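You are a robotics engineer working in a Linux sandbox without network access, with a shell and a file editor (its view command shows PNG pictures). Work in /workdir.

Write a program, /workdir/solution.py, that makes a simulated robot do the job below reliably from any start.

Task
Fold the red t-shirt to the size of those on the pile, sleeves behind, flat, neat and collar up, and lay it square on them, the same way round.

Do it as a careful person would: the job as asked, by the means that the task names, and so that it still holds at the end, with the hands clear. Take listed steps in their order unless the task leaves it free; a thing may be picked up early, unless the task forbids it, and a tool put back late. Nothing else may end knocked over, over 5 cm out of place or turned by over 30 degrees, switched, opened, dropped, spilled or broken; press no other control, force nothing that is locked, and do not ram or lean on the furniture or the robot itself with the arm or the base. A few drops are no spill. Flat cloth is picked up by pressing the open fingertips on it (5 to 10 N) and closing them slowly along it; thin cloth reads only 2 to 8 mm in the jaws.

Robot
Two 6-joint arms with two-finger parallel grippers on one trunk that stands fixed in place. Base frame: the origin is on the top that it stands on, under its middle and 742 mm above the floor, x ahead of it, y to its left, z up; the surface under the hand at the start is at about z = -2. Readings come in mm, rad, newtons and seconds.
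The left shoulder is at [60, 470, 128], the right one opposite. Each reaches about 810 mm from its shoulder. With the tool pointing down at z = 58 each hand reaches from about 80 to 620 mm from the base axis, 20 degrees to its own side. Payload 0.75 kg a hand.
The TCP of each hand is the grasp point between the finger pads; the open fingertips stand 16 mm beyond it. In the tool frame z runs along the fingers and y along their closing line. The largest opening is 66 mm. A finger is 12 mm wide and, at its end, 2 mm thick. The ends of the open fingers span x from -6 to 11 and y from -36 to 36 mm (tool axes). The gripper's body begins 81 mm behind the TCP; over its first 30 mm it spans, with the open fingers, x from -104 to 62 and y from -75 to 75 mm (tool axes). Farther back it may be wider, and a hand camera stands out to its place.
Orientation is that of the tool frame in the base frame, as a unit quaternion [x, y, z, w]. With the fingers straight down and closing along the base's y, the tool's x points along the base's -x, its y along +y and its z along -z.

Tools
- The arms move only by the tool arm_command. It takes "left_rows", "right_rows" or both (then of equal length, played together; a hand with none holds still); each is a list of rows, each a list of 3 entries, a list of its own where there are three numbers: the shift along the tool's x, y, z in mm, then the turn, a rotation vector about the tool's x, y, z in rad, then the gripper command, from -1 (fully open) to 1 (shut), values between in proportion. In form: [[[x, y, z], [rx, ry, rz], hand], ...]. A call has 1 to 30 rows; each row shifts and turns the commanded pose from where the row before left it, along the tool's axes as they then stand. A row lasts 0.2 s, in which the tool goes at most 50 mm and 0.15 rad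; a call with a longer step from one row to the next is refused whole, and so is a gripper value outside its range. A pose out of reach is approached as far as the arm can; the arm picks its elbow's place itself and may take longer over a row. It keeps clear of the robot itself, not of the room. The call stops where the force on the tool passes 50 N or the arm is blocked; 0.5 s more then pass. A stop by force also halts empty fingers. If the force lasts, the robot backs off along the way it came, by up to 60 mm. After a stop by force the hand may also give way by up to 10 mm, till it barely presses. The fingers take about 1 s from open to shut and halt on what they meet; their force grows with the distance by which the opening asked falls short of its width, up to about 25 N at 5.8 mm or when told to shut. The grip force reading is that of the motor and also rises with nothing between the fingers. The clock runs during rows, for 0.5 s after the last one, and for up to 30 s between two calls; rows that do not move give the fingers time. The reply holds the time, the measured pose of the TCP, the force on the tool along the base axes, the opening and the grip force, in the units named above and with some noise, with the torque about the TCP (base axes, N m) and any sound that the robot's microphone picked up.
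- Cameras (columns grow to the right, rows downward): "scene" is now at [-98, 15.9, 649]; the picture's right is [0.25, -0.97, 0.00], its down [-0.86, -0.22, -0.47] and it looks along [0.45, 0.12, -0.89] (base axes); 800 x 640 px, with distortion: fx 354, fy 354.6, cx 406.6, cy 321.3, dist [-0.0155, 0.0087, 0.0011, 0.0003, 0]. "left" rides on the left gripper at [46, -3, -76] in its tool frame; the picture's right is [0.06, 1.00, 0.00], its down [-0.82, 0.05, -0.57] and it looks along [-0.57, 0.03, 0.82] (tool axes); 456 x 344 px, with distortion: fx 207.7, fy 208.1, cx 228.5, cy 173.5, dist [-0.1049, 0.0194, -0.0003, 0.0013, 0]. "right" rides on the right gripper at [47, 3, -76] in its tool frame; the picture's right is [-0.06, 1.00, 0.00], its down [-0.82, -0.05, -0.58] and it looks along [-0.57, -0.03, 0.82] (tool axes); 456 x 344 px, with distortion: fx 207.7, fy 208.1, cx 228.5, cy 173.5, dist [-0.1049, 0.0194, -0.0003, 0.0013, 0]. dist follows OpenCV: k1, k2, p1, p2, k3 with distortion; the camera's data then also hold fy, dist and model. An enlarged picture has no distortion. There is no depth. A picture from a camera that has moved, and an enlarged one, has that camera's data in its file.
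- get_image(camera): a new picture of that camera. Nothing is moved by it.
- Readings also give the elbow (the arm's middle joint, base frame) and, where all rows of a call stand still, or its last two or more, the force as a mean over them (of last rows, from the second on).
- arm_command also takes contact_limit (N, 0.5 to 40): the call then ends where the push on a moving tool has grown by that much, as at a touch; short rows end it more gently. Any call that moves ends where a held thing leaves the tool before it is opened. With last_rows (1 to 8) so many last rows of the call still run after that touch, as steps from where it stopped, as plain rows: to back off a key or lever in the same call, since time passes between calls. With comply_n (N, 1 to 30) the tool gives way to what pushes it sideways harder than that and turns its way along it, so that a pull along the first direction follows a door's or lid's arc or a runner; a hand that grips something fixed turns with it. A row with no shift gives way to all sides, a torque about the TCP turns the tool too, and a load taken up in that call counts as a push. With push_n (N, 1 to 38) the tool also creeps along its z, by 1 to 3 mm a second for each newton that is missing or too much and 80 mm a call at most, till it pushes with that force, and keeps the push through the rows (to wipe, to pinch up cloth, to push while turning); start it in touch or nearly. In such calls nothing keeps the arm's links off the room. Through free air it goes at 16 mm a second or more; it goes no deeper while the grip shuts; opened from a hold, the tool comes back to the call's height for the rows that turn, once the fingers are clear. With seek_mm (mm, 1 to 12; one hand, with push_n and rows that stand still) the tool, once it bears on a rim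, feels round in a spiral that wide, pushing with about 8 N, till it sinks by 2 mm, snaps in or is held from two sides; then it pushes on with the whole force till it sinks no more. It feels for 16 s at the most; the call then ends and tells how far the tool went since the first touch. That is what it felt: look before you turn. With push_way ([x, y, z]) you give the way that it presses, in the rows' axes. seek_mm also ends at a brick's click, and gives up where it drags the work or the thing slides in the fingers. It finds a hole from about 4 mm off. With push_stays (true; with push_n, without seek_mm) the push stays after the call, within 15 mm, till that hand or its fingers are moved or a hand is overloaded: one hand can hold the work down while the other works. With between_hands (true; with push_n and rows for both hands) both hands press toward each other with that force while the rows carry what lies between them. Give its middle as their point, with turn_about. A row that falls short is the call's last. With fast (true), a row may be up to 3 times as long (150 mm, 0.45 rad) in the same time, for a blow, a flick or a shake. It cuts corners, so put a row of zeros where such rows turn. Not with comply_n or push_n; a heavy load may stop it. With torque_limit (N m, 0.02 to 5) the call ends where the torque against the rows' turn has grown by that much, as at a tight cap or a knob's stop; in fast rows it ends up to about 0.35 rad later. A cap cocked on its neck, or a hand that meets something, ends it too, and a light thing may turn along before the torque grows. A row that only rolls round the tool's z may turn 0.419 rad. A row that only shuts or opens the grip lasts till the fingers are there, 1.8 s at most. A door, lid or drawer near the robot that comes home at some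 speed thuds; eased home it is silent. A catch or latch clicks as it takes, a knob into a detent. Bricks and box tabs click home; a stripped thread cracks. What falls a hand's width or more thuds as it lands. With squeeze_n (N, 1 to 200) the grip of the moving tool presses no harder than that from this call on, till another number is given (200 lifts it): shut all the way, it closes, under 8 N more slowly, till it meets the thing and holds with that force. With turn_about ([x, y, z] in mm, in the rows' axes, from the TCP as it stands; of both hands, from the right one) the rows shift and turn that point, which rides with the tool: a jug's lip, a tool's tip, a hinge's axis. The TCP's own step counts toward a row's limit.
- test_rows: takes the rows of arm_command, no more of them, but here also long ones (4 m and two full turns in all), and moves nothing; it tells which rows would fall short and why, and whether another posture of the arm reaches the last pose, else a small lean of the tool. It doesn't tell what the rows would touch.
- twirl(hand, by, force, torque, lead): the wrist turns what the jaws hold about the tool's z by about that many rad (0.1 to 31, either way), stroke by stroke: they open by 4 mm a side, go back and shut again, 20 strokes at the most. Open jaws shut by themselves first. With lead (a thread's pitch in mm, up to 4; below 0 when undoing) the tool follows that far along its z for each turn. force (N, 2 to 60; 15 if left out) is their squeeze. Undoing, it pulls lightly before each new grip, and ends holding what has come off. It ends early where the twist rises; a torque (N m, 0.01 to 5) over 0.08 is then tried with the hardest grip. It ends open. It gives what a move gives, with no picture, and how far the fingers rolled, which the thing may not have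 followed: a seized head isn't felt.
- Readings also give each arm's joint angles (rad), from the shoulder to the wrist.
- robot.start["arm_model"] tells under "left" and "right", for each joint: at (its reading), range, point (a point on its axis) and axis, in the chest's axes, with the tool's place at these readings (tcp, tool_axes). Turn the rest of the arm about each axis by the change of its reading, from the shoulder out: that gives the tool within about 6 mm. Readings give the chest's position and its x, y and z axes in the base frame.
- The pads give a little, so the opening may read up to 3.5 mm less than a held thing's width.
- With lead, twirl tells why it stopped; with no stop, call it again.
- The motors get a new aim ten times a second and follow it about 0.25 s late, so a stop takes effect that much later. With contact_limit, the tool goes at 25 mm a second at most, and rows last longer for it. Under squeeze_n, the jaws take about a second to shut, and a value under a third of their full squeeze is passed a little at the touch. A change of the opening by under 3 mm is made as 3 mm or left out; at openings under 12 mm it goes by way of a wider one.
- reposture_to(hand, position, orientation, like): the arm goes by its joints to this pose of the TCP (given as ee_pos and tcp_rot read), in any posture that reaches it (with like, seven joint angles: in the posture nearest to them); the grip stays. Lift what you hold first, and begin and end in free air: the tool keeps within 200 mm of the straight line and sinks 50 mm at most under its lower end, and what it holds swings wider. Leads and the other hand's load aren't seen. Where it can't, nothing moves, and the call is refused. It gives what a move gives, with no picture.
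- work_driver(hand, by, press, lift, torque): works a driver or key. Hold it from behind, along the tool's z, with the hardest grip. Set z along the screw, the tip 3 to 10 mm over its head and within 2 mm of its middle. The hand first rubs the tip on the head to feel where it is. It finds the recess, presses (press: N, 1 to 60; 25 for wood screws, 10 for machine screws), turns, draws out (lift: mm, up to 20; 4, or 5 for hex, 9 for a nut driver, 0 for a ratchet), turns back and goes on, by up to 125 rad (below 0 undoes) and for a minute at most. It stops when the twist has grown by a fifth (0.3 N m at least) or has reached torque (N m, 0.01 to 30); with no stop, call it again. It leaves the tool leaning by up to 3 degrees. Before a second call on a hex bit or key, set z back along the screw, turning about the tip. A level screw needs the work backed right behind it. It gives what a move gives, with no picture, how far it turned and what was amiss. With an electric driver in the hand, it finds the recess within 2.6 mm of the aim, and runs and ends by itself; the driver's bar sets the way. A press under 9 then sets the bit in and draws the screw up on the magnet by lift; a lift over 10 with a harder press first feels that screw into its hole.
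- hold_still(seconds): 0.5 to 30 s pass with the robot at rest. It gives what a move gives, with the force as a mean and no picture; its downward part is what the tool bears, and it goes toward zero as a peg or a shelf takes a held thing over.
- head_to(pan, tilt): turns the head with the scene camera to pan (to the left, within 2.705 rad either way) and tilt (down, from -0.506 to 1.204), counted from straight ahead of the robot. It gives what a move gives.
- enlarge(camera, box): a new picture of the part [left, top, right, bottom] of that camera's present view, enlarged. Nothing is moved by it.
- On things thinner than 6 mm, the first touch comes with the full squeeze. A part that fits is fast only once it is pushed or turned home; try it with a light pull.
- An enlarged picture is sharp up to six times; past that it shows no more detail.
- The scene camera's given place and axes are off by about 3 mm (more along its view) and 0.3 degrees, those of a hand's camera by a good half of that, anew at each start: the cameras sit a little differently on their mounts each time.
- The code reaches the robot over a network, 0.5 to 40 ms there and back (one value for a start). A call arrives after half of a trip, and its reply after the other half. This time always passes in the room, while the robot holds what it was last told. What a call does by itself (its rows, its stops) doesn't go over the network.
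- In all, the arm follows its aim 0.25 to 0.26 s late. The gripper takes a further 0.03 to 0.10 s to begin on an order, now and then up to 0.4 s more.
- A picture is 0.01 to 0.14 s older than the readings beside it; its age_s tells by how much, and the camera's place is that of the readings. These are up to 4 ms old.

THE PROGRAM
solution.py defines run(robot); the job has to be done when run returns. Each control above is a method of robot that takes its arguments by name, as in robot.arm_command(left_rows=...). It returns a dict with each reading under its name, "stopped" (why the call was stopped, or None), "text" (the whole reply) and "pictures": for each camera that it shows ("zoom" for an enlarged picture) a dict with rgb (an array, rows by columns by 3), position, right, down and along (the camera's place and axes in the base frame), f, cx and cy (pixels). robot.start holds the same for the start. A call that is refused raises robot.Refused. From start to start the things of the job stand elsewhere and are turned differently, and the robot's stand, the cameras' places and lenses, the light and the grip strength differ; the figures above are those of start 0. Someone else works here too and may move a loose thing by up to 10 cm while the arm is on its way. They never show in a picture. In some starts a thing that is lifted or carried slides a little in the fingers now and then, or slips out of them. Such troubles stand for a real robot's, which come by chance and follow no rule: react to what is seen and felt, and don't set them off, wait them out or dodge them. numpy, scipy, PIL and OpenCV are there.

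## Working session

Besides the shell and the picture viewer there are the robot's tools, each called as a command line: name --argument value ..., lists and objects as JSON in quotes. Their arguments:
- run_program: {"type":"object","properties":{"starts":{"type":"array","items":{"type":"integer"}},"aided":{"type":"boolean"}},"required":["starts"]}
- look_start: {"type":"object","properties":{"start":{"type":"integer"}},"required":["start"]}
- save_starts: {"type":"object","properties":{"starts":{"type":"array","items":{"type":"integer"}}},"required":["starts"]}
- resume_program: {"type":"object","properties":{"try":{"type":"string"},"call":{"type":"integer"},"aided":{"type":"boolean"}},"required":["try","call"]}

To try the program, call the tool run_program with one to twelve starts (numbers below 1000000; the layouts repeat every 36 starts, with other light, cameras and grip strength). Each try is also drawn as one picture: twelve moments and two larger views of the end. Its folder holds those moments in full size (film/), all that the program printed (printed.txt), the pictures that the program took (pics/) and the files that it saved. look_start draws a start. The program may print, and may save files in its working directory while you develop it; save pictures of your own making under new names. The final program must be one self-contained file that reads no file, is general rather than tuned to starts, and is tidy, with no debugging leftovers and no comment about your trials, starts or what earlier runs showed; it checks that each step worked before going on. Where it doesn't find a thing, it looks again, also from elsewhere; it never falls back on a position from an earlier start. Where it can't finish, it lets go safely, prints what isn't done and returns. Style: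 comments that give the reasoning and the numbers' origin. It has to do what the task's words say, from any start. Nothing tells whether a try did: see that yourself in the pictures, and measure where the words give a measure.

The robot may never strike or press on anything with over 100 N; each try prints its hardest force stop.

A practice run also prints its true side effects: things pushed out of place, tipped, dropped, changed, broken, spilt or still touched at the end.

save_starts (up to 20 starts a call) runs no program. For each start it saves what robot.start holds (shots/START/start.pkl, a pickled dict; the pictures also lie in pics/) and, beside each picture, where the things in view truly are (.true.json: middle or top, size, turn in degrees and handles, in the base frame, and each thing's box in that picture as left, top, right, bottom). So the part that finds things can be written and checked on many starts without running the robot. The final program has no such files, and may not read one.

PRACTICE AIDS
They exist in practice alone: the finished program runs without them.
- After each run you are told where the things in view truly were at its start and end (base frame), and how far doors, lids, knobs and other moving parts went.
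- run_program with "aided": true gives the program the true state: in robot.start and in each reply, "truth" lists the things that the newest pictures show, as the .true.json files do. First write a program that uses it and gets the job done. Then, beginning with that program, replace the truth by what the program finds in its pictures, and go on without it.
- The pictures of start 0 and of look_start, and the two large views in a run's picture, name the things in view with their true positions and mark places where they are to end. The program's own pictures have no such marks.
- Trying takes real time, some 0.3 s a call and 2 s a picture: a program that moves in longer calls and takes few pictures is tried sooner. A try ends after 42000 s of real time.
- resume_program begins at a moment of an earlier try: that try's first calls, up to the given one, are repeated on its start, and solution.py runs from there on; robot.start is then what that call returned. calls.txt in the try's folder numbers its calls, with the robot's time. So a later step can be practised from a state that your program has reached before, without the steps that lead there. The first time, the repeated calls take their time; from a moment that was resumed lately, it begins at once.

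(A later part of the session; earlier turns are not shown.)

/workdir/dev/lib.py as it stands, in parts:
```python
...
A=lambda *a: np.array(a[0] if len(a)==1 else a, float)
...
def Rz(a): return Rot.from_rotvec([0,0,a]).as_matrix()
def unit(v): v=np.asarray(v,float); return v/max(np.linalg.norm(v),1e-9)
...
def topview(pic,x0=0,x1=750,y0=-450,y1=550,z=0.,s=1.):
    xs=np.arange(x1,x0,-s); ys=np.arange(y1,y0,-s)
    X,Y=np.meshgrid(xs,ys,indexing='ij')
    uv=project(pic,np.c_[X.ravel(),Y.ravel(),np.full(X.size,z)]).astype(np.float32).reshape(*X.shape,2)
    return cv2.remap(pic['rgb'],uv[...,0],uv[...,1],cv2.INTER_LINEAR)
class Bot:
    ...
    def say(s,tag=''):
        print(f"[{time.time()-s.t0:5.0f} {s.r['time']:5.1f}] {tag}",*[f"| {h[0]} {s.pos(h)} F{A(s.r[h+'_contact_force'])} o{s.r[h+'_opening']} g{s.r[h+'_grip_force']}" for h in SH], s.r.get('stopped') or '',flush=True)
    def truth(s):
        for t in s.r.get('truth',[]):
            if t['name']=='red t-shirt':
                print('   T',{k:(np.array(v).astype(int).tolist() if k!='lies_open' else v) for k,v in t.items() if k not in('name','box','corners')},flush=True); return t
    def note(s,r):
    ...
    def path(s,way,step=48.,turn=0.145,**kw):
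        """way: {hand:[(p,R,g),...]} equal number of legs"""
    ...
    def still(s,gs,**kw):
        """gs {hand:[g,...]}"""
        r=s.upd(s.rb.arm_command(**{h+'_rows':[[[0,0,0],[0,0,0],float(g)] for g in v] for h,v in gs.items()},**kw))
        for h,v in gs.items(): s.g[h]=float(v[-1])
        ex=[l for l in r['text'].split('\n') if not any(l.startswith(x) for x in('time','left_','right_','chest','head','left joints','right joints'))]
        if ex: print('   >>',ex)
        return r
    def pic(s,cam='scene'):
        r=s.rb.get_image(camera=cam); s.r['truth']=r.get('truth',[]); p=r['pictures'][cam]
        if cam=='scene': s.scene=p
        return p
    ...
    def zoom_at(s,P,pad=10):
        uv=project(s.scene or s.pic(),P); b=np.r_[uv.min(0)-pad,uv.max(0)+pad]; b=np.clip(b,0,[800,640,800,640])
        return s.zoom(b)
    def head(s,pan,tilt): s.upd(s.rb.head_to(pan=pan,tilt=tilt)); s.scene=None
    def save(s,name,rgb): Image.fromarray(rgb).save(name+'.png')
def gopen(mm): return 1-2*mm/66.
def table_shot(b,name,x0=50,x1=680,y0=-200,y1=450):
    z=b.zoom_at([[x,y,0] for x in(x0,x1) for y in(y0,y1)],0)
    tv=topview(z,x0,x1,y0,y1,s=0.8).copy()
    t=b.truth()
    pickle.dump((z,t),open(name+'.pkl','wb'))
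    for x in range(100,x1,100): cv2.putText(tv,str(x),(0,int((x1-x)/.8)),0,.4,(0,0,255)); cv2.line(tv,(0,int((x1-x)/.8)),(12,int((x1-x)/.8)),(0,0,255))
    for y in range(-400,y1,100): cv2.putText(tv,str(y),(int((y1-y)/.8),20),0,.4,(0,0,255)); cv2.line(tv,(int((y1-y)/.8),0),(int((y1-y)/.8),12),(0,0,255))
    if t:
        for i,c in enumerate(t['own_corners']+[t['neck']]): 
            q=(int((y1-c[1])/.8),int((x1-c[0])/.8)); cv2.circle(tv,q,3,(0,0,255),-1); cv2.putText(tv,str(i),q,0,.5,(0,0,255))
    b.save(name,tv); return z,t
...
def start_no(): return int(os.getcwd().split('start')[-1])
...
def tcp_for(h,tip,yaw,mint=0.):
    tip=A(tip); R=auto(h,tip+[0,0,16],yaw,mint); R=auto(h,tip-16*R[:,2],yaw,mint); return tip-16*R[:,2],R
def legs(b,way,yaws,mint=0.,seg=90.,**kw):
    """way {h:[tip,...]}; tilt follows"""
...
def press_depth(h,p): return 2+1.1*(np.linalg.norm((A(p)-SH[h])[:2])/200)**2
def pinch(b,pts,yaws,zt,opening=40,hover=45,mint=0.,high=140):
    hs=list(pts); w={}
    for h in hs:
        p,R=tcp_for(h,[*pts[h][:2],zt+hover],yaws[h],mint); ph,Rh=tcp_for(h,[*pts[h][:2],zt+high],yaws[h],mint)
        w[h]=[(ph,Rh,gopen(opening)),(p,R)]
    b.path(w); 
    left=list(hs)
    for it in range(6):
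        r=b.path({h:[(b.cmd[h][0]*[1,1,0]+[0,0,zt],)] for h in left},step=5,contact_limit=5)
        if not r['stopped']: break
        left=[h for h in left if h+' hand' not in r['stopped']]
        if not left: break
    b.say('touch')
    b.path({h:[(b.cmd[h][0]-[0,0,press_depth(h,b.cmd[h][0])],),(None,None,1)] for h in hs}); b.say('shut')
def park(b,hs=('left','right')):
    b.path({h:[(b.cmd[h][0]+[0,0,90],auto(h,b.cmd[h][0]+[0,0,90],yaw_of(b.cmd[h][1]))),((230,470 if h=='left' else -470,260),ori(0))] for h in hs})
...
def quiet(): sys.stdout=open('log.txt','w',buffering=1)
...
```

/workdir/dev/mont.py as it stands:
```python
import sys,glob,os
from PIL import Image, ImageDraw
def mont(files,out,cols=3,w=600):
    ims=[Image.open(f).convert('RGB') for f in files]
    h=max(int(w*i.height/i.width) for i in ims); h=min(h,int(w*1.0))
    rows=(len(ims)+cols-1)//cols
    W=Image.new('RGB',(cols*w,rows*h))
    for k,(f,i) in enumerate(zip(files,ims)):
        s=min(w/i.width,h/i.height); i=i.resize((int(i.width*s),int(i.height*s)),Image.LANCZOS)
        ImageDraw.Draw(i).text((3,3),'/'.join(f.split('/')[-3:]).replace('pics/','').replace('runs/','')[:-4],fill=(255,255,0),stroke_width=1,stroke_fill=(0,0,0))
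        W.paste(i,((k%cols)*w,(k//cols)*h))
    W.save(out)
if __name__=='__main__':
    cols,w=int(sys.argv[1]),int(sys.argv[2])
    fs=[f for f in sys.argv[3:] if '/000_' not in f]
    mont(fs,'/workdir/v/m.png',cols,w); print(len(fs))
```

View /workdir/v/m.png

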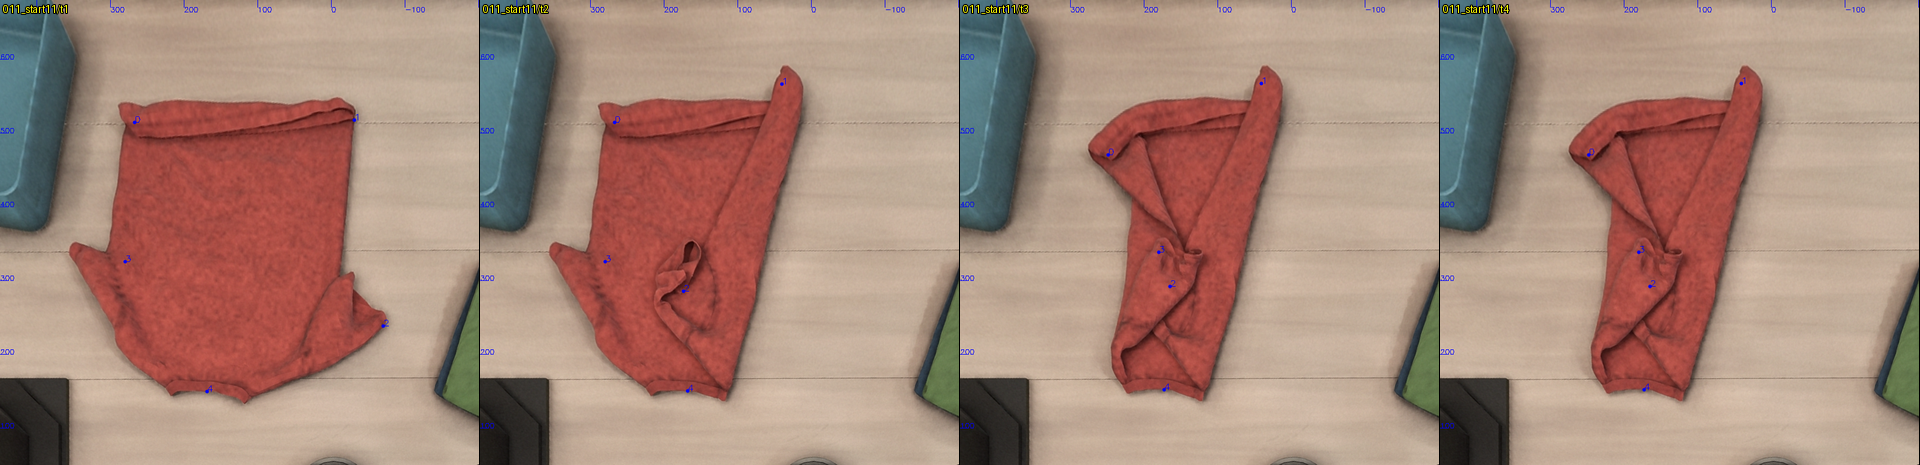

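```bash
cd /workdir
python3 - <<'E'
s=open('dev/lib.py').read()
s=s.replace("def pinch(b,pts,yaws,zt,opening=40,hover=45,mint=0.,high=140):","def pinch(b,pts,yaws,zt,opening=40,hover=45,mint=0.,high=140,**kw):")
s=s.replace("(None,None,1)] for h in hs}); b.say('shut')","(None,None,1)] for h in hs},**kw); b.say('shut')")
s+='''
def wrap_yaw(y,ref):
    return ref+(y-ref+np.pi/2)%np.pi-np.pi/2
def closing_yaw(c,ref): return wrap_yaw(np.arctan2(c[1],c[0])-np.pi/2,ref)
def stage1(b,yc=120,**kw):
    b.head(0.25,0.95); b.pic(); t=b.truth(); c=A(t['centre']); oc=A(t['own_corners']); zt=oc[0,2]-1
    d=oc[3]-oc[2]; a=np.arctan2(d[1],d[0])-np.radians(53.7); P=lambda x,y: c+Rz(a)@A(x,y,0)
    pts={'left':P(44,108),'right':P(-53,-71)}; W=410
    yaws={'left':a+np.radians(-30),'right':a+np.radians(80)}
    pinch(b,pts,yaws,zt,opening=34,mint=0.2,**kw)
    xa,xb=150,500; yaws={'left':-1.3,'right':1.3}
    legs(b,{'left':[pts['left']+[0,0,120],(xa+70,yc+W/2,420)],'right':[pts['right']+[0,0,120],(xa+70,yc-W/2,420)]},yaws); b.say('up')
    b.zoom_at([(220,yc+300,450),(220,yc-300,450),(220,yc,0)]); b.truth()
    legs(b,{'left':[(xa,yc+W/2,370),(xb,yc+W/2,20)],'right':[(xa,yc-W/2,370),(xb,yc-W/2,20)]},yaws); b.say('laid')
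    b.still({'left':[0],'right':[0]}); park(b)
    return zt
'''
open('dev/lib.py','w').write(s)
E
cat > solution.py <<'E'
import sys; sys.path.insert(0,'/workdir/dev')
from lib import *
def run(robot):
    quiet(); b=Bot(robot); s=start_no(); k=[1,2,3,4,5,8,9,10,12,13,15,16].index(s)
    kw={'squeeze_n':24} if k%3!=0 else {}
    zt=stage1(b,**kw); z,t=table_shot(b,'t1')
    oc=A(t['own_corners'])[:2,:2]; oc=oc[np.argsort(-oc[:,1])]; hd=unit(oc[0]-oc[1]); ax=A(hd[1],-hd[0])
    if t['lies_open']<.45: return
    v=k%4; pts={}; yaws={}
    for h,c,inw in(('left',oc[0],-hd),('right',oc[1],hd)):
        da,di,cl,op,inner=[(10,16,hd,30,31),(5,14,ax,30,20),(16,16,ax-inw,30,28),(7,7,ax+inw,34,22)][v]
        pts[h]=A(*(c+ax*da+inw*di),0); yaws[h]=closing_yaw(cl,-1. if h=='left' else 1.) if v else closing_yaw(cl,0)
        if v==3: yaws[h]=closing_yaw(cl,0)
        if v==2: yaws[h]=closing_yaw(cl,0)
    pinch(b,pts,yaws,zt,opening=op,hover=30,**kw); b.pic('left'); b.pic('right')
    yc=110; W=312-2*inner+8; rot=np.arctan2(hd[1],hd[0])-np.pi/2
    yaws={h:y-rot for h,y in yaws.items()}
    legs(b,{'left':[pts['left']+[20,0,120],(200,yc+W/2,490)],'right':[pts['right']+[20,0,120],(200,yc-W/2,490)]},yaws); b.say('up')
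    b.zoom_at([(200,yc+300,500),(200,yc-300,500),(200,yc,0)]); b.truth()
    xa,xb=120,540
    legs(b,{'left':[(xa,yc+W/2,430),(xb-20,yc+W/2,25),(xb,yc+W/2,0)],'right':[(xa,yc-W/2,430),(xb-20,yc-W/2,25),(xb,yc-W/2,0)]},yaws); b.say('laid')
    b.still({'left':[0],'right':[0]}); park(b); b.say('end')
    table_shot(b,'t2')
E
```

```text
(no output)
```

run_program --starts '[1,2,3,4,5,8,9,10,12,13,15,16]' --aided true

```text
start 1: the program ran to its end; ended at 28 s after 12 calls; force stops 0; side effects: none; picture: runs/012_start1/film.png
truly, at the start (base frame, mm): red t-shirt middle [306.0, 163.0, 20.0], its own corners (two of the hem, then the upper outer ends) [[304.0, 181.0, -5.0], [267.0, 126.0, -5.0], [244.0, 90.0, -1.0], [343.0, 254.0, -5.0]], the middle of its top edge [203.0, 112.0, -5.0], 24% lying open; folded green t-shirt middle [168.0, -260.0, 24.0]; folded blue t-shirt middle [176.0, -256.0, 4.0]
truly, at the end (base frame, mm): red t-shirt middle [294.0, 304.0, 14.0], its own corners (two of the hem, then the upper outer ends) [[292.0, 287.0, -4.0], [239.0, 212.0, 0.0], [177.0, 319.0, 7.0], [492.0, 303.0, -5.0]], the middle of its top edge [266.0, 345.0, 31.0], 30% lying open; folded green t-shirt middle [168.0, -260.0, 24.0]; folded blue t-shirt middle [176.0, -256.0, 4.0]; blue washing tub middle [537.0, 610.0, 29.0], turned -9.0 degrees

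start 2: the program ran to its end; ended at 24 s after 12 calls; force stops 0; side effects: none; picture: runs/012_start2/film.png
truly, at the start (base frame, mm): red t-shirt middle [217.0, 54.0, 24.0], its own corners (two of the hem, then the upper outer ends) [[228.0, 69.0, 0.0], [164.0, 54.0, 0.0], [123.0, 44.0, 4.0], [307.0, 94.0, 0.0]], the middle of its top edge [107.0, 88.0, 0.0], 23% lying open; blue washing tub middle [531.0, 521.0, 34.0], turned -17.0 degrees; folded green t-shirt middle [182.0, -225.0, 28.0]; folded blue t-shirt middle [190.0, -222.0, 9.0]
truly, at the end (base frame, mm): red t-shirt middle [354.0, -53.0, 15.0], its own corners (two of the hem, then the upper outer ends) [[259.0, -33.0, 0.0], [214.0, -131.0, 39.0], [494.0, -84.0, 26.0], [227.0, -66.0, 52.0]], the middle of its top edge [446.0, -106.0, 23.0], 38% lying open; folded green t-shirt middle [182.0, -225.0, 28.0]; folded blue t-shirt middle [190.0, -222.0, 9.0]; blue washing tub middle [531.0, 521.0, 34.0], turned -17.0 degrees

start 3: the program ran to its end; ended at 45 s after 24 calls; force stops 0; side effects: none; picture: runs/012_start3/film.png
truly, at the start (base frame, mm): red t-shirt middle [376.0, 121.0, 22.0], its own corners (two of the hem, then the upper outer ends) [[387.0, 136.0, -3.0], [322.0, 121.0, -3.0], [281.0, 110.0, 1.0], [465.0, 162.0, -3.0]], the middle of its top edge [266.0, 154.0, -3.0], 24% lying open; folded green t-shirt middle [232.0, -246.0, 26.0]; folded blue t-shirt middle [238.0, -240.0, 6.0]
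truly, at the end (base frame, mm): red t-shirt middle [306.0, 225.0, 11.0], its own corners (two of the hem, then the upper outer ends) [[518.0, 261.0, 8.0], [268.0, 179.0, 13.0], [194.0, 145.0, -3.0], [243.0, 230.0, 38.0]], the middle of its top edge [184.0, 283.0, -2.0], 28% lying open; folded green t-shirt middle [232.0, -246.0, 26.0]; folded blue t-shirt middle [238.0, -240.0, 6.0]

start 4: the program ran to its end; ended at 27 s after 12 calls; force stops 0; side effects: none; picture: runs/012_start4/film.png
truly, at the start (base frame, mm): red t-shirt middle [405.0, 105.0, 18.0], its own corners (two of the hem, then the upper outer ends) [[409.0, 123.0, -7.0], [357.0, 82.0, -6.0], [324.0, 55.0, -2.0], [468.0, 181.0, -7.0]], the middle of its top edge [291.0, 88.0, -6.0], 24% lying open; folded green t-shirt middle [328.0, -272.0, 22.0]; folded blue t-shirt middle [334.0, -267.0, 2.0]
truly, at the end (base frame, mm): red t-shirt middle [286.0, 312.0, 7.0], its own corners (two of the hem, then the upper outer ends) [[296.0, 322.0, -6.0], [294.0, 339.0, -7.0], [148.0, 263.0, 1.0], [480.0, 361.0, -7.0]], the middle of its top edge [266.0, 376.0, 17.0], 33% lying open; folded green t-shirt middle [328.0, -272.0, 22.0]; folded blue t-shirt middle [334.0, -267.0, 2.0]

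start 5: the program ran to its end; ended at 24 s after 12 calls; force stops 0; side effects: none; picture: runs/012_start5/film.png
truly, at the start (base frame, mm): red t-shirt middle [417.0, 3.0, 22.0], its own corners (two of the hem, then the upper outer ends) [[430.0, 17.0, -2.0], [364.0, 11.0, -2.0], [322.0, 7.0, 2.0], [512.0, 31.0, -3.0]], the middle of its top edge [313.0, 53.0, -2.0], 24% lying open; folded green t-shirt middle [446.0, -407.0, 26.0]; folded blue t-shirt middle [454.0, -406.0, 6.0]
truly, at the end (base frame, mm): red t-shirt middle [294.0, 319.0, 15.0], its own corners (two of the hem, then the upper outer ends) [[310.0, 273.0, -2.0], [299.0, 301.0, -2.0], [155.0, 279.0, -2.0], [507.0, 345.0, -2.0]], the middle of its top edge [278.0, 383.0, 4.0], 32% lying open; folded green t-shirt middle [446.0, -407.0, 26.0]; folded blue t-shirt middle [454.0, -406.0, 6.0]

start 8: the program ran to its end; ended at 45 s after 24 calls; force stops 0; side effects: none; picture: runs/012_start8/film.png
truly, at the start (base frame, mm): red t-shirt middle [311.0, 8.0, 20.0], its own corners (two of the hem, then the upper outer ends) [[321.0, 24.0, -4.0], [258.0, 3.0, -4.0], [218.0, -12.0, 0.0], [397.0, 57.0, -4.0]], the middle of its top edge [198.0, 31.0, -4.0], 24% lying open; folded green t-shirt middle [306.0, -364.0, 24.0]; folded blue t-shirt middle [309.0, -356.0, 5.0]
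truly, at the end (base frame, mm): red t-shirt middle [348.0, 111.0, -1.0], its own corners (two of the hem, then the upper outer ends) [[564.0, 261.0, 12.0], [561.0, -45.0, 4.0], [230.0, -122.0, 1.0], [248.0, 343.0, 12.0]], the middle of its top edge [152.0, 116.0, -4.0], 95% lying open; folded green t-shirt middle [306.0, -364.0, 24.0]; folded blue t-shirt middle [309.0, -356.0, 5.0]; blue washing tub middle [558.0, 510.0, 30.0], turned -11.0 degrees

start 9: the program ran to its end; ended at 26 s after 12 calls; force stops 0; side effects: none; picture: runs/012_start9/film.png
truly, at the start (base frame, mm): red t-shirt middle [322.0, 54.0, 20.0], its own corners (two of the hem, then the upper outer ends) [[330.0, 71.0, -5.0], [270.0, 42.0, -5.0], [232.0, 24.0, -1.0], [402.0, 113.0, -5.0]], the middle of its top edge [208.0, 64.0, -5.0], 24% lying open; folded green t-shirt middle [385.0, -195.0, 24.0]; folded blue t-shirt middle [388.0, -187.0, 4.0]; blue washing tub middle [521.0, 553.0, 29.0], turned -10.0 degrees
truly, at the end (base frame, mm): red t-shirt middle [296.0, 310.0, 14.0], its own corners (two of the hem, then the upper outer ends) [[237.0, 178.0, -4.0], [306.0, 370.0, -4.0], [243.0, 268.0, -5.0], [494.0, 306.0, -5.0]], the middle of its top edge [265.0, 369.0, 27.0], 29% lying open; blue washing tub middle [521.0, 553.0, 29.0], turned -10.0 degrees; folded green t-shirt middle [385.0, -195.0, 24.0]; folded blue t-shirt middle [388.0, -187.0, 4.0]

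start 10: the program ran to its end; ended at 48 s after 24 calls; force stops 0; side effects: none; picture: runs/012_start10/film.png
truly, at the start (base frame, mm): red t-shirt middle [269.0, 110.0, 22.0], its own corners (two of the hem, then the upper outer ends) [[275.0, 128.0, -2.0], [219.0, 92.0, -2.0], [184.0, 68.0, 2.0], [340.0, 180.0, -2.0]], the middle of its top edge [155.0, 104.0, -2.0], 24% lying open; folded green t-shirt middle [361.0, -219.0, 26.0]; folded blue t-shirt middle [365.0, -211.0, 7.0]; blue washing tub middle [504.0, 533.0, 32.0], turned -10.0 degrees
truly, at the end (base frame, mm): red t-shirt middle [368.0, 267.0, 9.0], its own corners (two of the hem, then the upper outer ends) [[154.0, 301.0, -2.0], [194.0, 201.0, 6.0], [415.0, 155.0, 7.0], [263.0, 324.0, 35.0]], the middle of its top edge [489.0, 222.0, 17.0], 42% lying open; blue washing tub middle [504.0, 533.0, 32.0], turned -10.0 degrees; folded green t-shirt middle [361.0, -219.0, 26.0]; folded blue t-shirt middle [365.0, -211.0, 7.0]

start 12: the program ran to its end; ended at 24 s after 12 calls; force stops 0; side effects: none; picture: runs/012_start12/film.png
truly, at the start (base frame, mm): red t-shirt middle [244.0, 178.0, 20.0], its own corners (two of the hem, then the upper outer ends) [[251.0, 195.0, -4.0], [193.0, 164.0, -4.0], [156.0, 143.0, 0.0], [320.0, 241.0, -5.0]], the middle of its top edge [129.0, 182.0, -4.0], 24% lying open; folded green t-shirt middle [370.0, -252.0, 24.0]; folded blue t-shirt middle [373.0, -244.0, 4.0]; blue washing tub middle [469.0, 632.0, 30.0], turned -4.0 degrees
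truly, at the end (base frame, mm): red t-shirt middle [448.0, 101.0, 9.0], its own corners (two of the hem, then the upper outer ends) [[367.0, 83.0, -4.0], [460.0, -85.0, 9.0], [485.0, -98.0, 18.0], [493.0, 316.0, 2.0]], the middle of its top edge [369.0, 133.0, 7.0], 41% lying open; folded green t-shirt middle [370.0, -252.0, 24.0]; blue washing tub middle [469.0, 632.0, 30.0], turned -4.0 degrees; folded blue t-shirt middle [373.0, -244.0, 4.0]

start 13: the program ran to its end; ended at 21 s after 12 calls; force stops 0; side effects: none; picture: runs/012_start13/film.png
truly, at the start (base frame, mm): red t-shirt middle [193.0, 46.0, 24.0], its own corners (two of the hem, then the upper outer ends) [[199.0, 64.0, 0.0], [143.0, 27.0, 0.0], [108.0, 4.0, 4.0], [264.0, 115.0, 0.0]], the middle of its top edge [79.0, 40.0, 0.0], 24% lying open; folded green t-shirt middle [345.0, -336.0, 29.0]; folded blue t-shirt middle [352.0, -332.0, 9.0]; blue washing tub middle [468.0, 481.0, 34.0], turned -6.0 degrees
truly, at the end (base frame, mm): red t-shirt middle [456.0, 30.0, 20.0], its own corners (two of the hem, then the upper outer ends) [[301.0, 91.0, 0.0], [437.0, -70.0, 5.0], [465.0, -75.0, 14.0], [519.0, 156.0, 0.0]], the middle of its top edge [433.0, -34.0, 29.0], 29% lying open; folded green t-shirt middle [345.0, -336.0, 29.0]; folded blue t-shirt middle [352.0, -332.0, 9.0]; blue washing tub middle [468.0, 481.0, 34.0], turned -6.0 degrees

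start 15: the program ran to its end; ended at 23 s after 12 calls; force stops 0; side effects: none; picture: runs/012_start15/film.png
truly, at the start (base frame, mm): red t-shirt middle [221.0, 42.0, 25.0], its own corners (two of the hem, then the upper outer ends) [[234.0, 56.0, 0.0], [168.0, 45.0, 1.0], [126.0, 37.0, 5.0], [314.0, 77.0, 0.0]], the middle of its top edge [114.0, 82.0, 1.0], 24% lying open; blue washing tub middle [458.0, 554.0, 34.0], turned -8.0 degrees; folded green t-shirt middle [213.0, -263.0, 29.0]; folded blue t-shirt middle [219.0, -258.0, 9.0]
truly, at the end (base frame, mm): red t-shirt middle [313.0, 316.0, 20.0], its own corners (two of the hem, then the upper outer ends) [[214.0, 379.0, 23.0], [295.0, 396.0, 1.0], [327.0, 261.0, 0.0], [467.0, 348.0, 0.0]], the middle of its top edge [265.0, 322.0, 51.0], 25% lying open; folded green t-shirt middle [213.0, -263.0, 29.0]; folded blue t-shirt middle [219.0, -258.0, 9.0]; blue washing tub middle [458.0, 554.0, 34.0], turned -8.0 degrees

start 16: the program ran to its end; ended at 43 s after 24 calls; force stops 1, the hardest at 55 N; side effects: none; picture: runs/012_start16/film.png
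truly, at the start (base frame, mm): red t-shirt middle [125.0, 138.0, 16.0], its own corners (two of the hem, then the upper outer ends) [[137.0, 153.0, -8.0], [72.0, 139.0, -8.0], [31.0, 129.0, -4.0], [216.0, 178.0, -8.0]], the middle of its top edge [16.0, 174.0, -8.0], 24% lying open; blue washing tub middle [411.0, 602.0, 26.0], turned -5.0 degrees; folded green t-shirt middle [272.0, -209.0, 20.0]; folded blue t-shirt middle [272.0, -201.0, 1.0]
truly, at the end (base frame, mm): red t-shirt middle [362.0, 85.0, -3.0], its own corners (two of the hem, then the upper outer ends) [[531.0, 252.0, 11.0], [504.0, -27.0, -4.0], [310.0, -41.0, -8.0], [236.0, 278.0, -8.0]], the middle of its top edge [166.0, 51.0, -6.0], 76% lying open; folded green t-shirt middle [272.0, -209.0, 20.0]; folded blue t-shirt middle [272.0, -201.0, 1.0]; blue washing tub middle [411.0, 602.0, 26.0], turned -5.0 degrees
```

```bash
cd /workdir; for s in 1 2 3 4 5 8 9 10 12 13 15 16; do echo "== $s"; grep -v " T " runs/012_start$s/log.txt | sed -e 's/ | l \[[^]]*\] F\[[^]]*\]/ L/; s/ | r \[[^]]*\] F\[[^]]*\]/ R/; s/stopped in.*//; s/the commanded pose.*//' | grep -v -e touch -e laid -e end| cut -c1-110 | tr '\n' ';' ; echo; done; python3 dev/mont.py 6 330 $(for s in 1 2 3 4 5 8 9 10 12 13 15 16; do echo runs/012_start$s/t1.png; done) runs/012_start{3,8,10,16}/t2.png
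```

```text
== 1
[  316  14.3] shut L o5.8 g4.6 R o7.2 g6.7 ;   >> [';[  454  18.8] up L o3.5 g33.4 R o0.0 g20.4 ;
== 2
[  177  11.1] shut L o2.1 g20.0 R o4.4 g20.4 ;   >> [';[  300  15.6] up L o0.0 g25.9 R o3.8 g19.0 ;
== 3
[  167  10.7] shut L o3.0 g21.0 R o4.8 g20.5 ;[  288  14.9] up L o2.6 g19.4 R o1.9 g18.7 ;[  503  32.7] shut L o3.0 g20.5 R o0.0 g16.3 ;[  546  36.2] up L o3.0 g20.4 R o0.0 g16.2 ;
== 4
[  289  13.7] shut L o6.0 g2.6 R o7.2 g8.9 ;   >> [';[  425  18.2] up L o2.4 g20.9 R o0.0 g16.4 ;
== 5
[  180  11.2] shut L o2.7 g21.1 R o5.8 g20.3 ;   >> [';[  324  16.3] up L o2.3 g19.5 R o0.0 g25.8 ;
== 8
[  188  10.7] shut L o3.1 g20.6 R o5.8 g20.6 ;[  307  14.9] up L o2.9 g21.0 R o2.4 g19.0 ;[  509  32.9] shut L o3.2 g19.9 R o3.1 g20.3 ;[  545  36.4] up L o3.2 g20.3 R o3.1 g20.6 ;
== 9
[  284  13.7] shut L o4.7 g4.0 R o6.7 g12.8 ;   >> [';[  408  17.6] up L o2.9 g32.8 R o0.0 g26.0 ;
== 10
[  145  10.5] shut L o2.4 g19.8 R o3.2 g21.1 ;[  261  13.9] up L o2.4 g20.3 R o2.4 g17.9 ;[  533  34.5] shut L o3.2 g19.9 R o0.0 g7.7 ;[  575  38.9] up L o3.2 g20.4 R o0.0 g7.9 ;
== 12
[  161  11.7] shut L o3.1 g20.7 R o5.8 g21.0 ;[  273  15.7] up L o3.1 g20.7 R o3.4 g19.3 ;
== 13
[  122   9.3] shut L o4.1 g29.7 R o4.9 g29.6 ;[  218  12.7] up L o3.4 g30.4 R o4.9 g29.6 ;   resync left [500. 325.  36.] [483.7 291.9  37.2];   resync right [499.8 -85.2  36. ] [475.1 -51.   40.7];
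== 15
[  180  10.6] shut L o2.5 g20.4 R o4.9 g21.5 ;   >> [';[  371  15.1] up L o2.1 g19.2 R o0.0 g25.5 ;
== 16
[  158  11.2] shut L o2.3 g30.8 R o4.0 g31.4 ;[  270  15.1] up L o2.3 g31.2 R o4.0 g31.2 ;   resync left [500. 325.  36.] [487.7 294.3  39.1];   resync right [499.8 -85.2  36. ] [476.9 -54.   43.6];   resync right [209.3  15.5  -3. ] [240.4   8.3   6. ];[  491  32.4] shut L o1.0 g31.3 R o3.0 g31.3 ;[  555  36.2] up L o1.0 g31.2 R o2.6 g31.2 ;   >> [';
16
```

View /workdir/v/m.png

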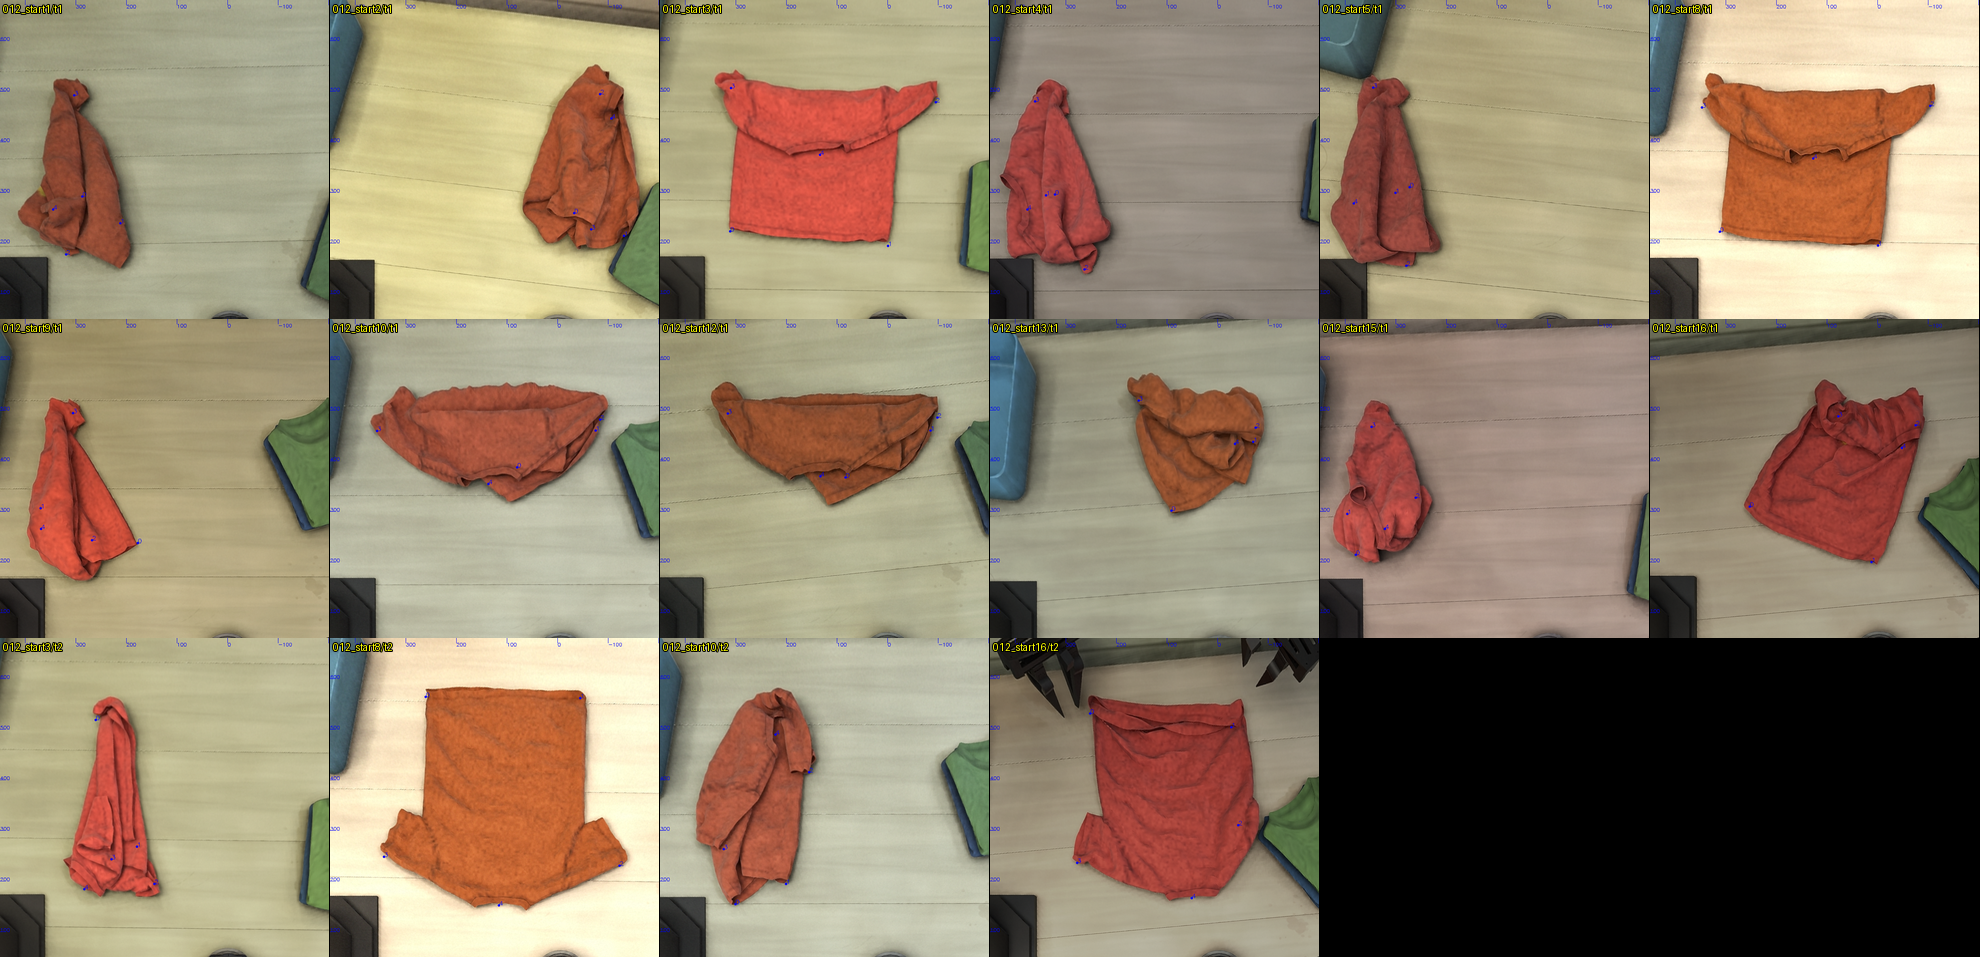

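```bash
cd /workdir; tail -6 runs/012_start16/log.txt | cut -c1-260; python3 - <<'E'
import sys; sys.path.insert(0,'dev')
from lib import *
z,t=pickle.load(open('runs/012_start8/t2.pkl','rb')); print(t)
tv=topview(z,100,620,-160,380,z=-1,s=0.6).copy()
for x in range(100,621,50): cv2.line(tv,(0,int((620-x)/.6)),(900,int((620-x)/.6)),(120,120,255),1); cv2.putText(tv,str(x),(0,int((620-x)/.6)),0,.4,(0,0,255))
for y in range(-150,381,50): cv2.line(tv,(int((380-y)/.6),0),(int((380-y)/.6),900),(120,120,255),1); cv2.putText(tv,str(y),(int((380-y)/.6),10),0,.4,(0,0,255))
import json
p=json.load(open('runs/003_start0/pics/002_zoom.json')); p={k:np.array(v) for k,v in p.items()}; p['rgb']=np.array(Image.open('runs/003_start0/pics/002_zoom.png').convert('RGB'))
t2=topview(p,140,440,-310,-10,z=32,s=0.6).copy()
for x in range(150,441,50): cv2.line(t2,(0,int((440-x)/.6)),(900,int((440-x)/.6)),(120,120,255),1); cv2.putText(t2,str(x),(0,int((440-x)/.6)),0,.4,(0,0,255))
for y in range(-300,-10,50): cv2.line(t2,(int((-10-y)/.6),0),(int((-10-y)/.6),900),(120,120,255),1); cv2.putText(t2,str(y),(int((-10-y)/.6),10),0,.4,(0,0,255))
W=np.zeros((tv.shape[0],tv.shape[1]+500,3),np.uint8); W[:,:tv.shape[1]]=tv; W[:500,tv.shape[1]:]=t2
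Image.fromarray(W).save('v/m.png')
E
```

```text
[  555  36.2] up | l [204.7 261.2 498.7] F[-0.1  0.1 -6.1] o1.0 g31.2 | r [197.2 -31.7 488.5] F[2.5 7.8 8. ] o2.6 g31.2 
   T {'centre': [200, 91, 288], 'top_z': 497, 'own_corners': [[179, 248, 478], [185, -9, 463], [269, -65, 175], [172, 243, 146]], 'lies_open': 0.15, 'neck': [185, 66, 89]}
[  597  40.6] laid | l [551.  263.5  28.8] F[-21.8   1.7   8.8] o1.0 g30.8 | r [529.2 -29.3  13. ] F[-0.7  0.7  2.8] o2.6 g31.1 
   >> ['stopped in row 5 (left hand): the force on the tool passed its limit at 55 N (the readings are from after the stop); the commanded pose is now the measured one']
[  615  43.1] end | l [518.  287.   31.5] F[-4.7  1.4 -0.6] o33.0 g0.1 | r [510.8 -55.9  97.1] F[-8.  -5.  -1.3] o32.7 g0.1 stopped in row 5 (left hand): the force on the tool passed its limit at 55 N (the readings are from after the stop); the commanded pose 
   T {'centre': [362, 85, -3], 'top_z': 22, 'own_corners': [[531, 252, 11], [504, -27, -4], [310, -41, -8], [236, 278, -8]], 'lies_open': 0.76, 'neck': [166, 51, -6]}
{'name': 'red t-shirt', 'centre': [348.0, 111.0, -1.0], 'corners': [[248.0, 343.0, 12.0], [230.0, -122.0, 1.0], [567.0, -42.0, -4.0], [571.0, 257.0, 5.0]], 'top_z': 14.0, 'own_corners': [[564.0, 261.0, 12.0], [561.0, -45.0, 4.0], [230.0, -122.0, 1.0], [248.0, 343.0, 12.0]], 'lies_open': 0.95, 'neck': [152.0, 116.0, -4.0]}
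```

View /workdir/v/m.png

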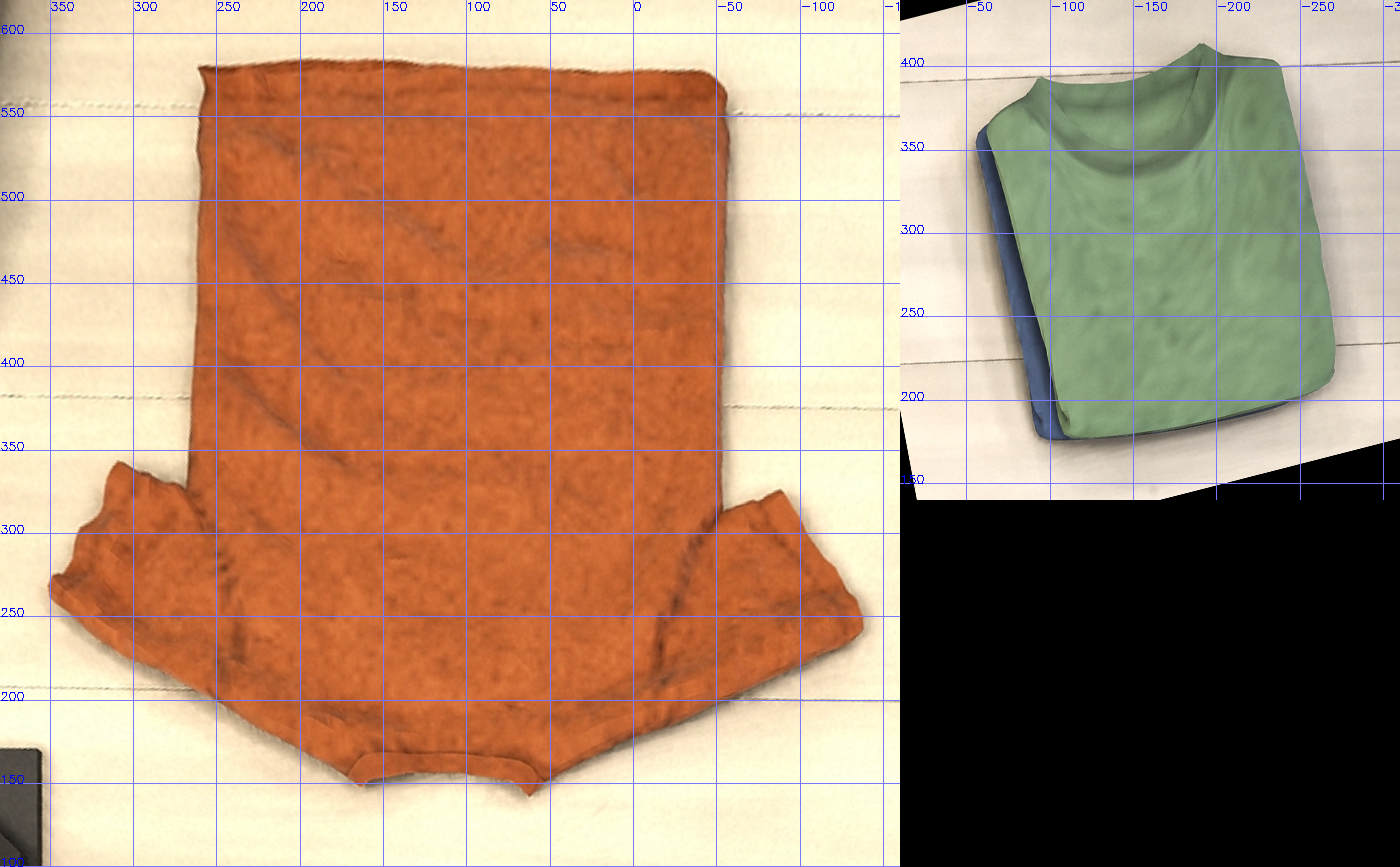

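```bash
cd /workdir
cat > solution.py <<'E'
import sys; sys.path.insert(0,'/workdir/dev')
from lib import *
def shot(b,n): return table_shot(b,n,100,620,-170,390)
def run(robot):
    quiet(); b=Bot(robot); zt=-5
    o=A(147,113,zt); u=A(1,-.022,0); v=A(.022,1,0); P=lambda a,c,z=0: o+a*u+c*v+[0,0,z]
    def carry(h,a0,c0,a1,cs,yaw,tag):
        pinch(b,{h:P(a0,c0)},{h:yaw},zt,opening=30,hover=30,high=90,squeeze_n=24)
        c1=cs[0]; L=abs(c1-c0); w=[]
        for a in np.linspace(0,np.pi,8)[1:]:
            f=(1-np.cos(a))/2; w.append(tcp_for(h,P(a0+(a1-a0)*f,c0+(c1-c0)*f,np.sin(a)*L*.33+22*f+10*(1-f)),yaw))
        b.path({h:w},step=30); b.say('c'); shot(b,tag+'a')
        for i,c in enumerate(cs[1:]):
            b.path({h:[tcp_for(h,P(a1,c,18),yaw)]},step=20); b.say('c'); shot(b,tag+'bcd'[i])
        p,R=b.cmd[h]; b.path({h:[(p,R,gopen(25)),(p-R[:,2]*70,R)]}); park(b,[h]); shot(b,tag+'e')
    carry('left',168,190,172,[40,5],-1.59,'t1')
    carry('right',300,-146,300,[-60,-35],1.55,'t2')
E
```

```text
(no output)
```

resume_program --try "012_start8" --call 24 --aided true

```text
start 8: the program ran to its end; ended at 79 s after 21 calls; force stops 0; side effects: none; picture: runs/013_start8/film.png
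truly, at the start (base frame, mm): red t-shirt middle [311.0, 8.0, 20.0], its own corners (two of the hem, then the upper outer ends) [[321.0, 24.0, -4.0], [258.0, 3.0, -4.0], [218.0, -12.0, 0.0], [397.0, 57.0, -4.0]], the middle of its top edge [198.0, 31.0, -4.0], 24% lying open; folded green t-shirt middle [306.0, -364.0, 24.0]; folded blue t-shirt middle [309.0, -356.0, 5.0]
truly, at the end (base frame, mm): red t-shirt middle [359.0, 95.0, 3.0], its own corners (two of the hem, then the upper outer ends) [[574.0, 193.0, -1.0], [558.0, 47.0, 14.0], [302.0, -101.0, 1.0], [323.0, 196.0, 30.0]], the middle of its top edge [158.0, 103.0, -3.0], 63% lying open; folded green t-shirt middle [306.0, -364.0, 24.0]; folded blue t-shirt middle [309.0, -356.0, 5.0]; blue washing tub middle [558.0, 510.0, 30.0], turned -11.0 degrees
```

```bash
cd /workdir; cat > dev/lg.sh <<'E'
d=${1:-$(ls -d /workdir/runs/* | tail -1)}
grep -v " T " $d/log.txt | sed -e 's/stopped in.*changed.*//; s/the commanded pose.*//' | cut -c1-140
E
sh dev/lg.sh;  d=$(ls -d runs/* | tail -1); python3 dev/mont.py 3 520 $d/t*.png
```

```text
[   11  50.6] touch | l [320.4 299.3  13.3] F[-0.5 -0.6  5.5] o30.3 g0.2 | r [ 227.  -470.5  243.9] F[ 0.   0.6 -1.8] o33.0 g0.1 
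[   30  53.1] shut | l [321.6 298.1  13.6] F[-3.   1.1  7.8] o2.4 g20.6 | r [ 227.  -470.5  243.9] F[-0.5  0.2 -1.5] o33.0 g0.0 
[   49  55.8] c | l [320.5 154.4  33.6] F[-3.6  5.4  0.6] o2.4 g20.0 | r [ 227.  -470.5  243.9] F[-1.1 -0.3 -1.2] o33.0 g0.1 
[   60  57.1] c | l [321.6 118.9  28.6] F[-3.6  5.7  0. ] o2.4 g20.2 | r [ 227.  -470.5  243.9] F[-0.2  0.4 -1. ] o33.0 g0.1 
[   96  67.9] touch | l [230.6 470.6 261. ] F[-0.2  0.2 -1.9] o25.3 g0.1 | r [442.9 -41.   13.7] F[-8.2 -8.6 -0.7] o29.9 g0.1 
[  128  70.3] shut | l [230.6 470.6 261. ] F[-0.4 -0.5 -2.1] o25.3 g0.1 | r [445.2 -39.6  11.8] F[-0.7 -0.3  7.9] o2.0 g20.3 
[  154  72.4] c | l [230.6 470.6 261. ] F[-1.6 -0.1 -1.5] o25.3 g0.0 | r [442.4  38.5  32.6] F[-7.1 -8.8 -0.5] o2.0 g20.1 
[  169  73.7] c | l [230.6 470.6 261. ] F[-1.   0.  -1.5] o25.3 g0.0 | r [442.   63.5  28. ] F[-1.  -1.3  0.9] o1.9 g19.4 
6
```

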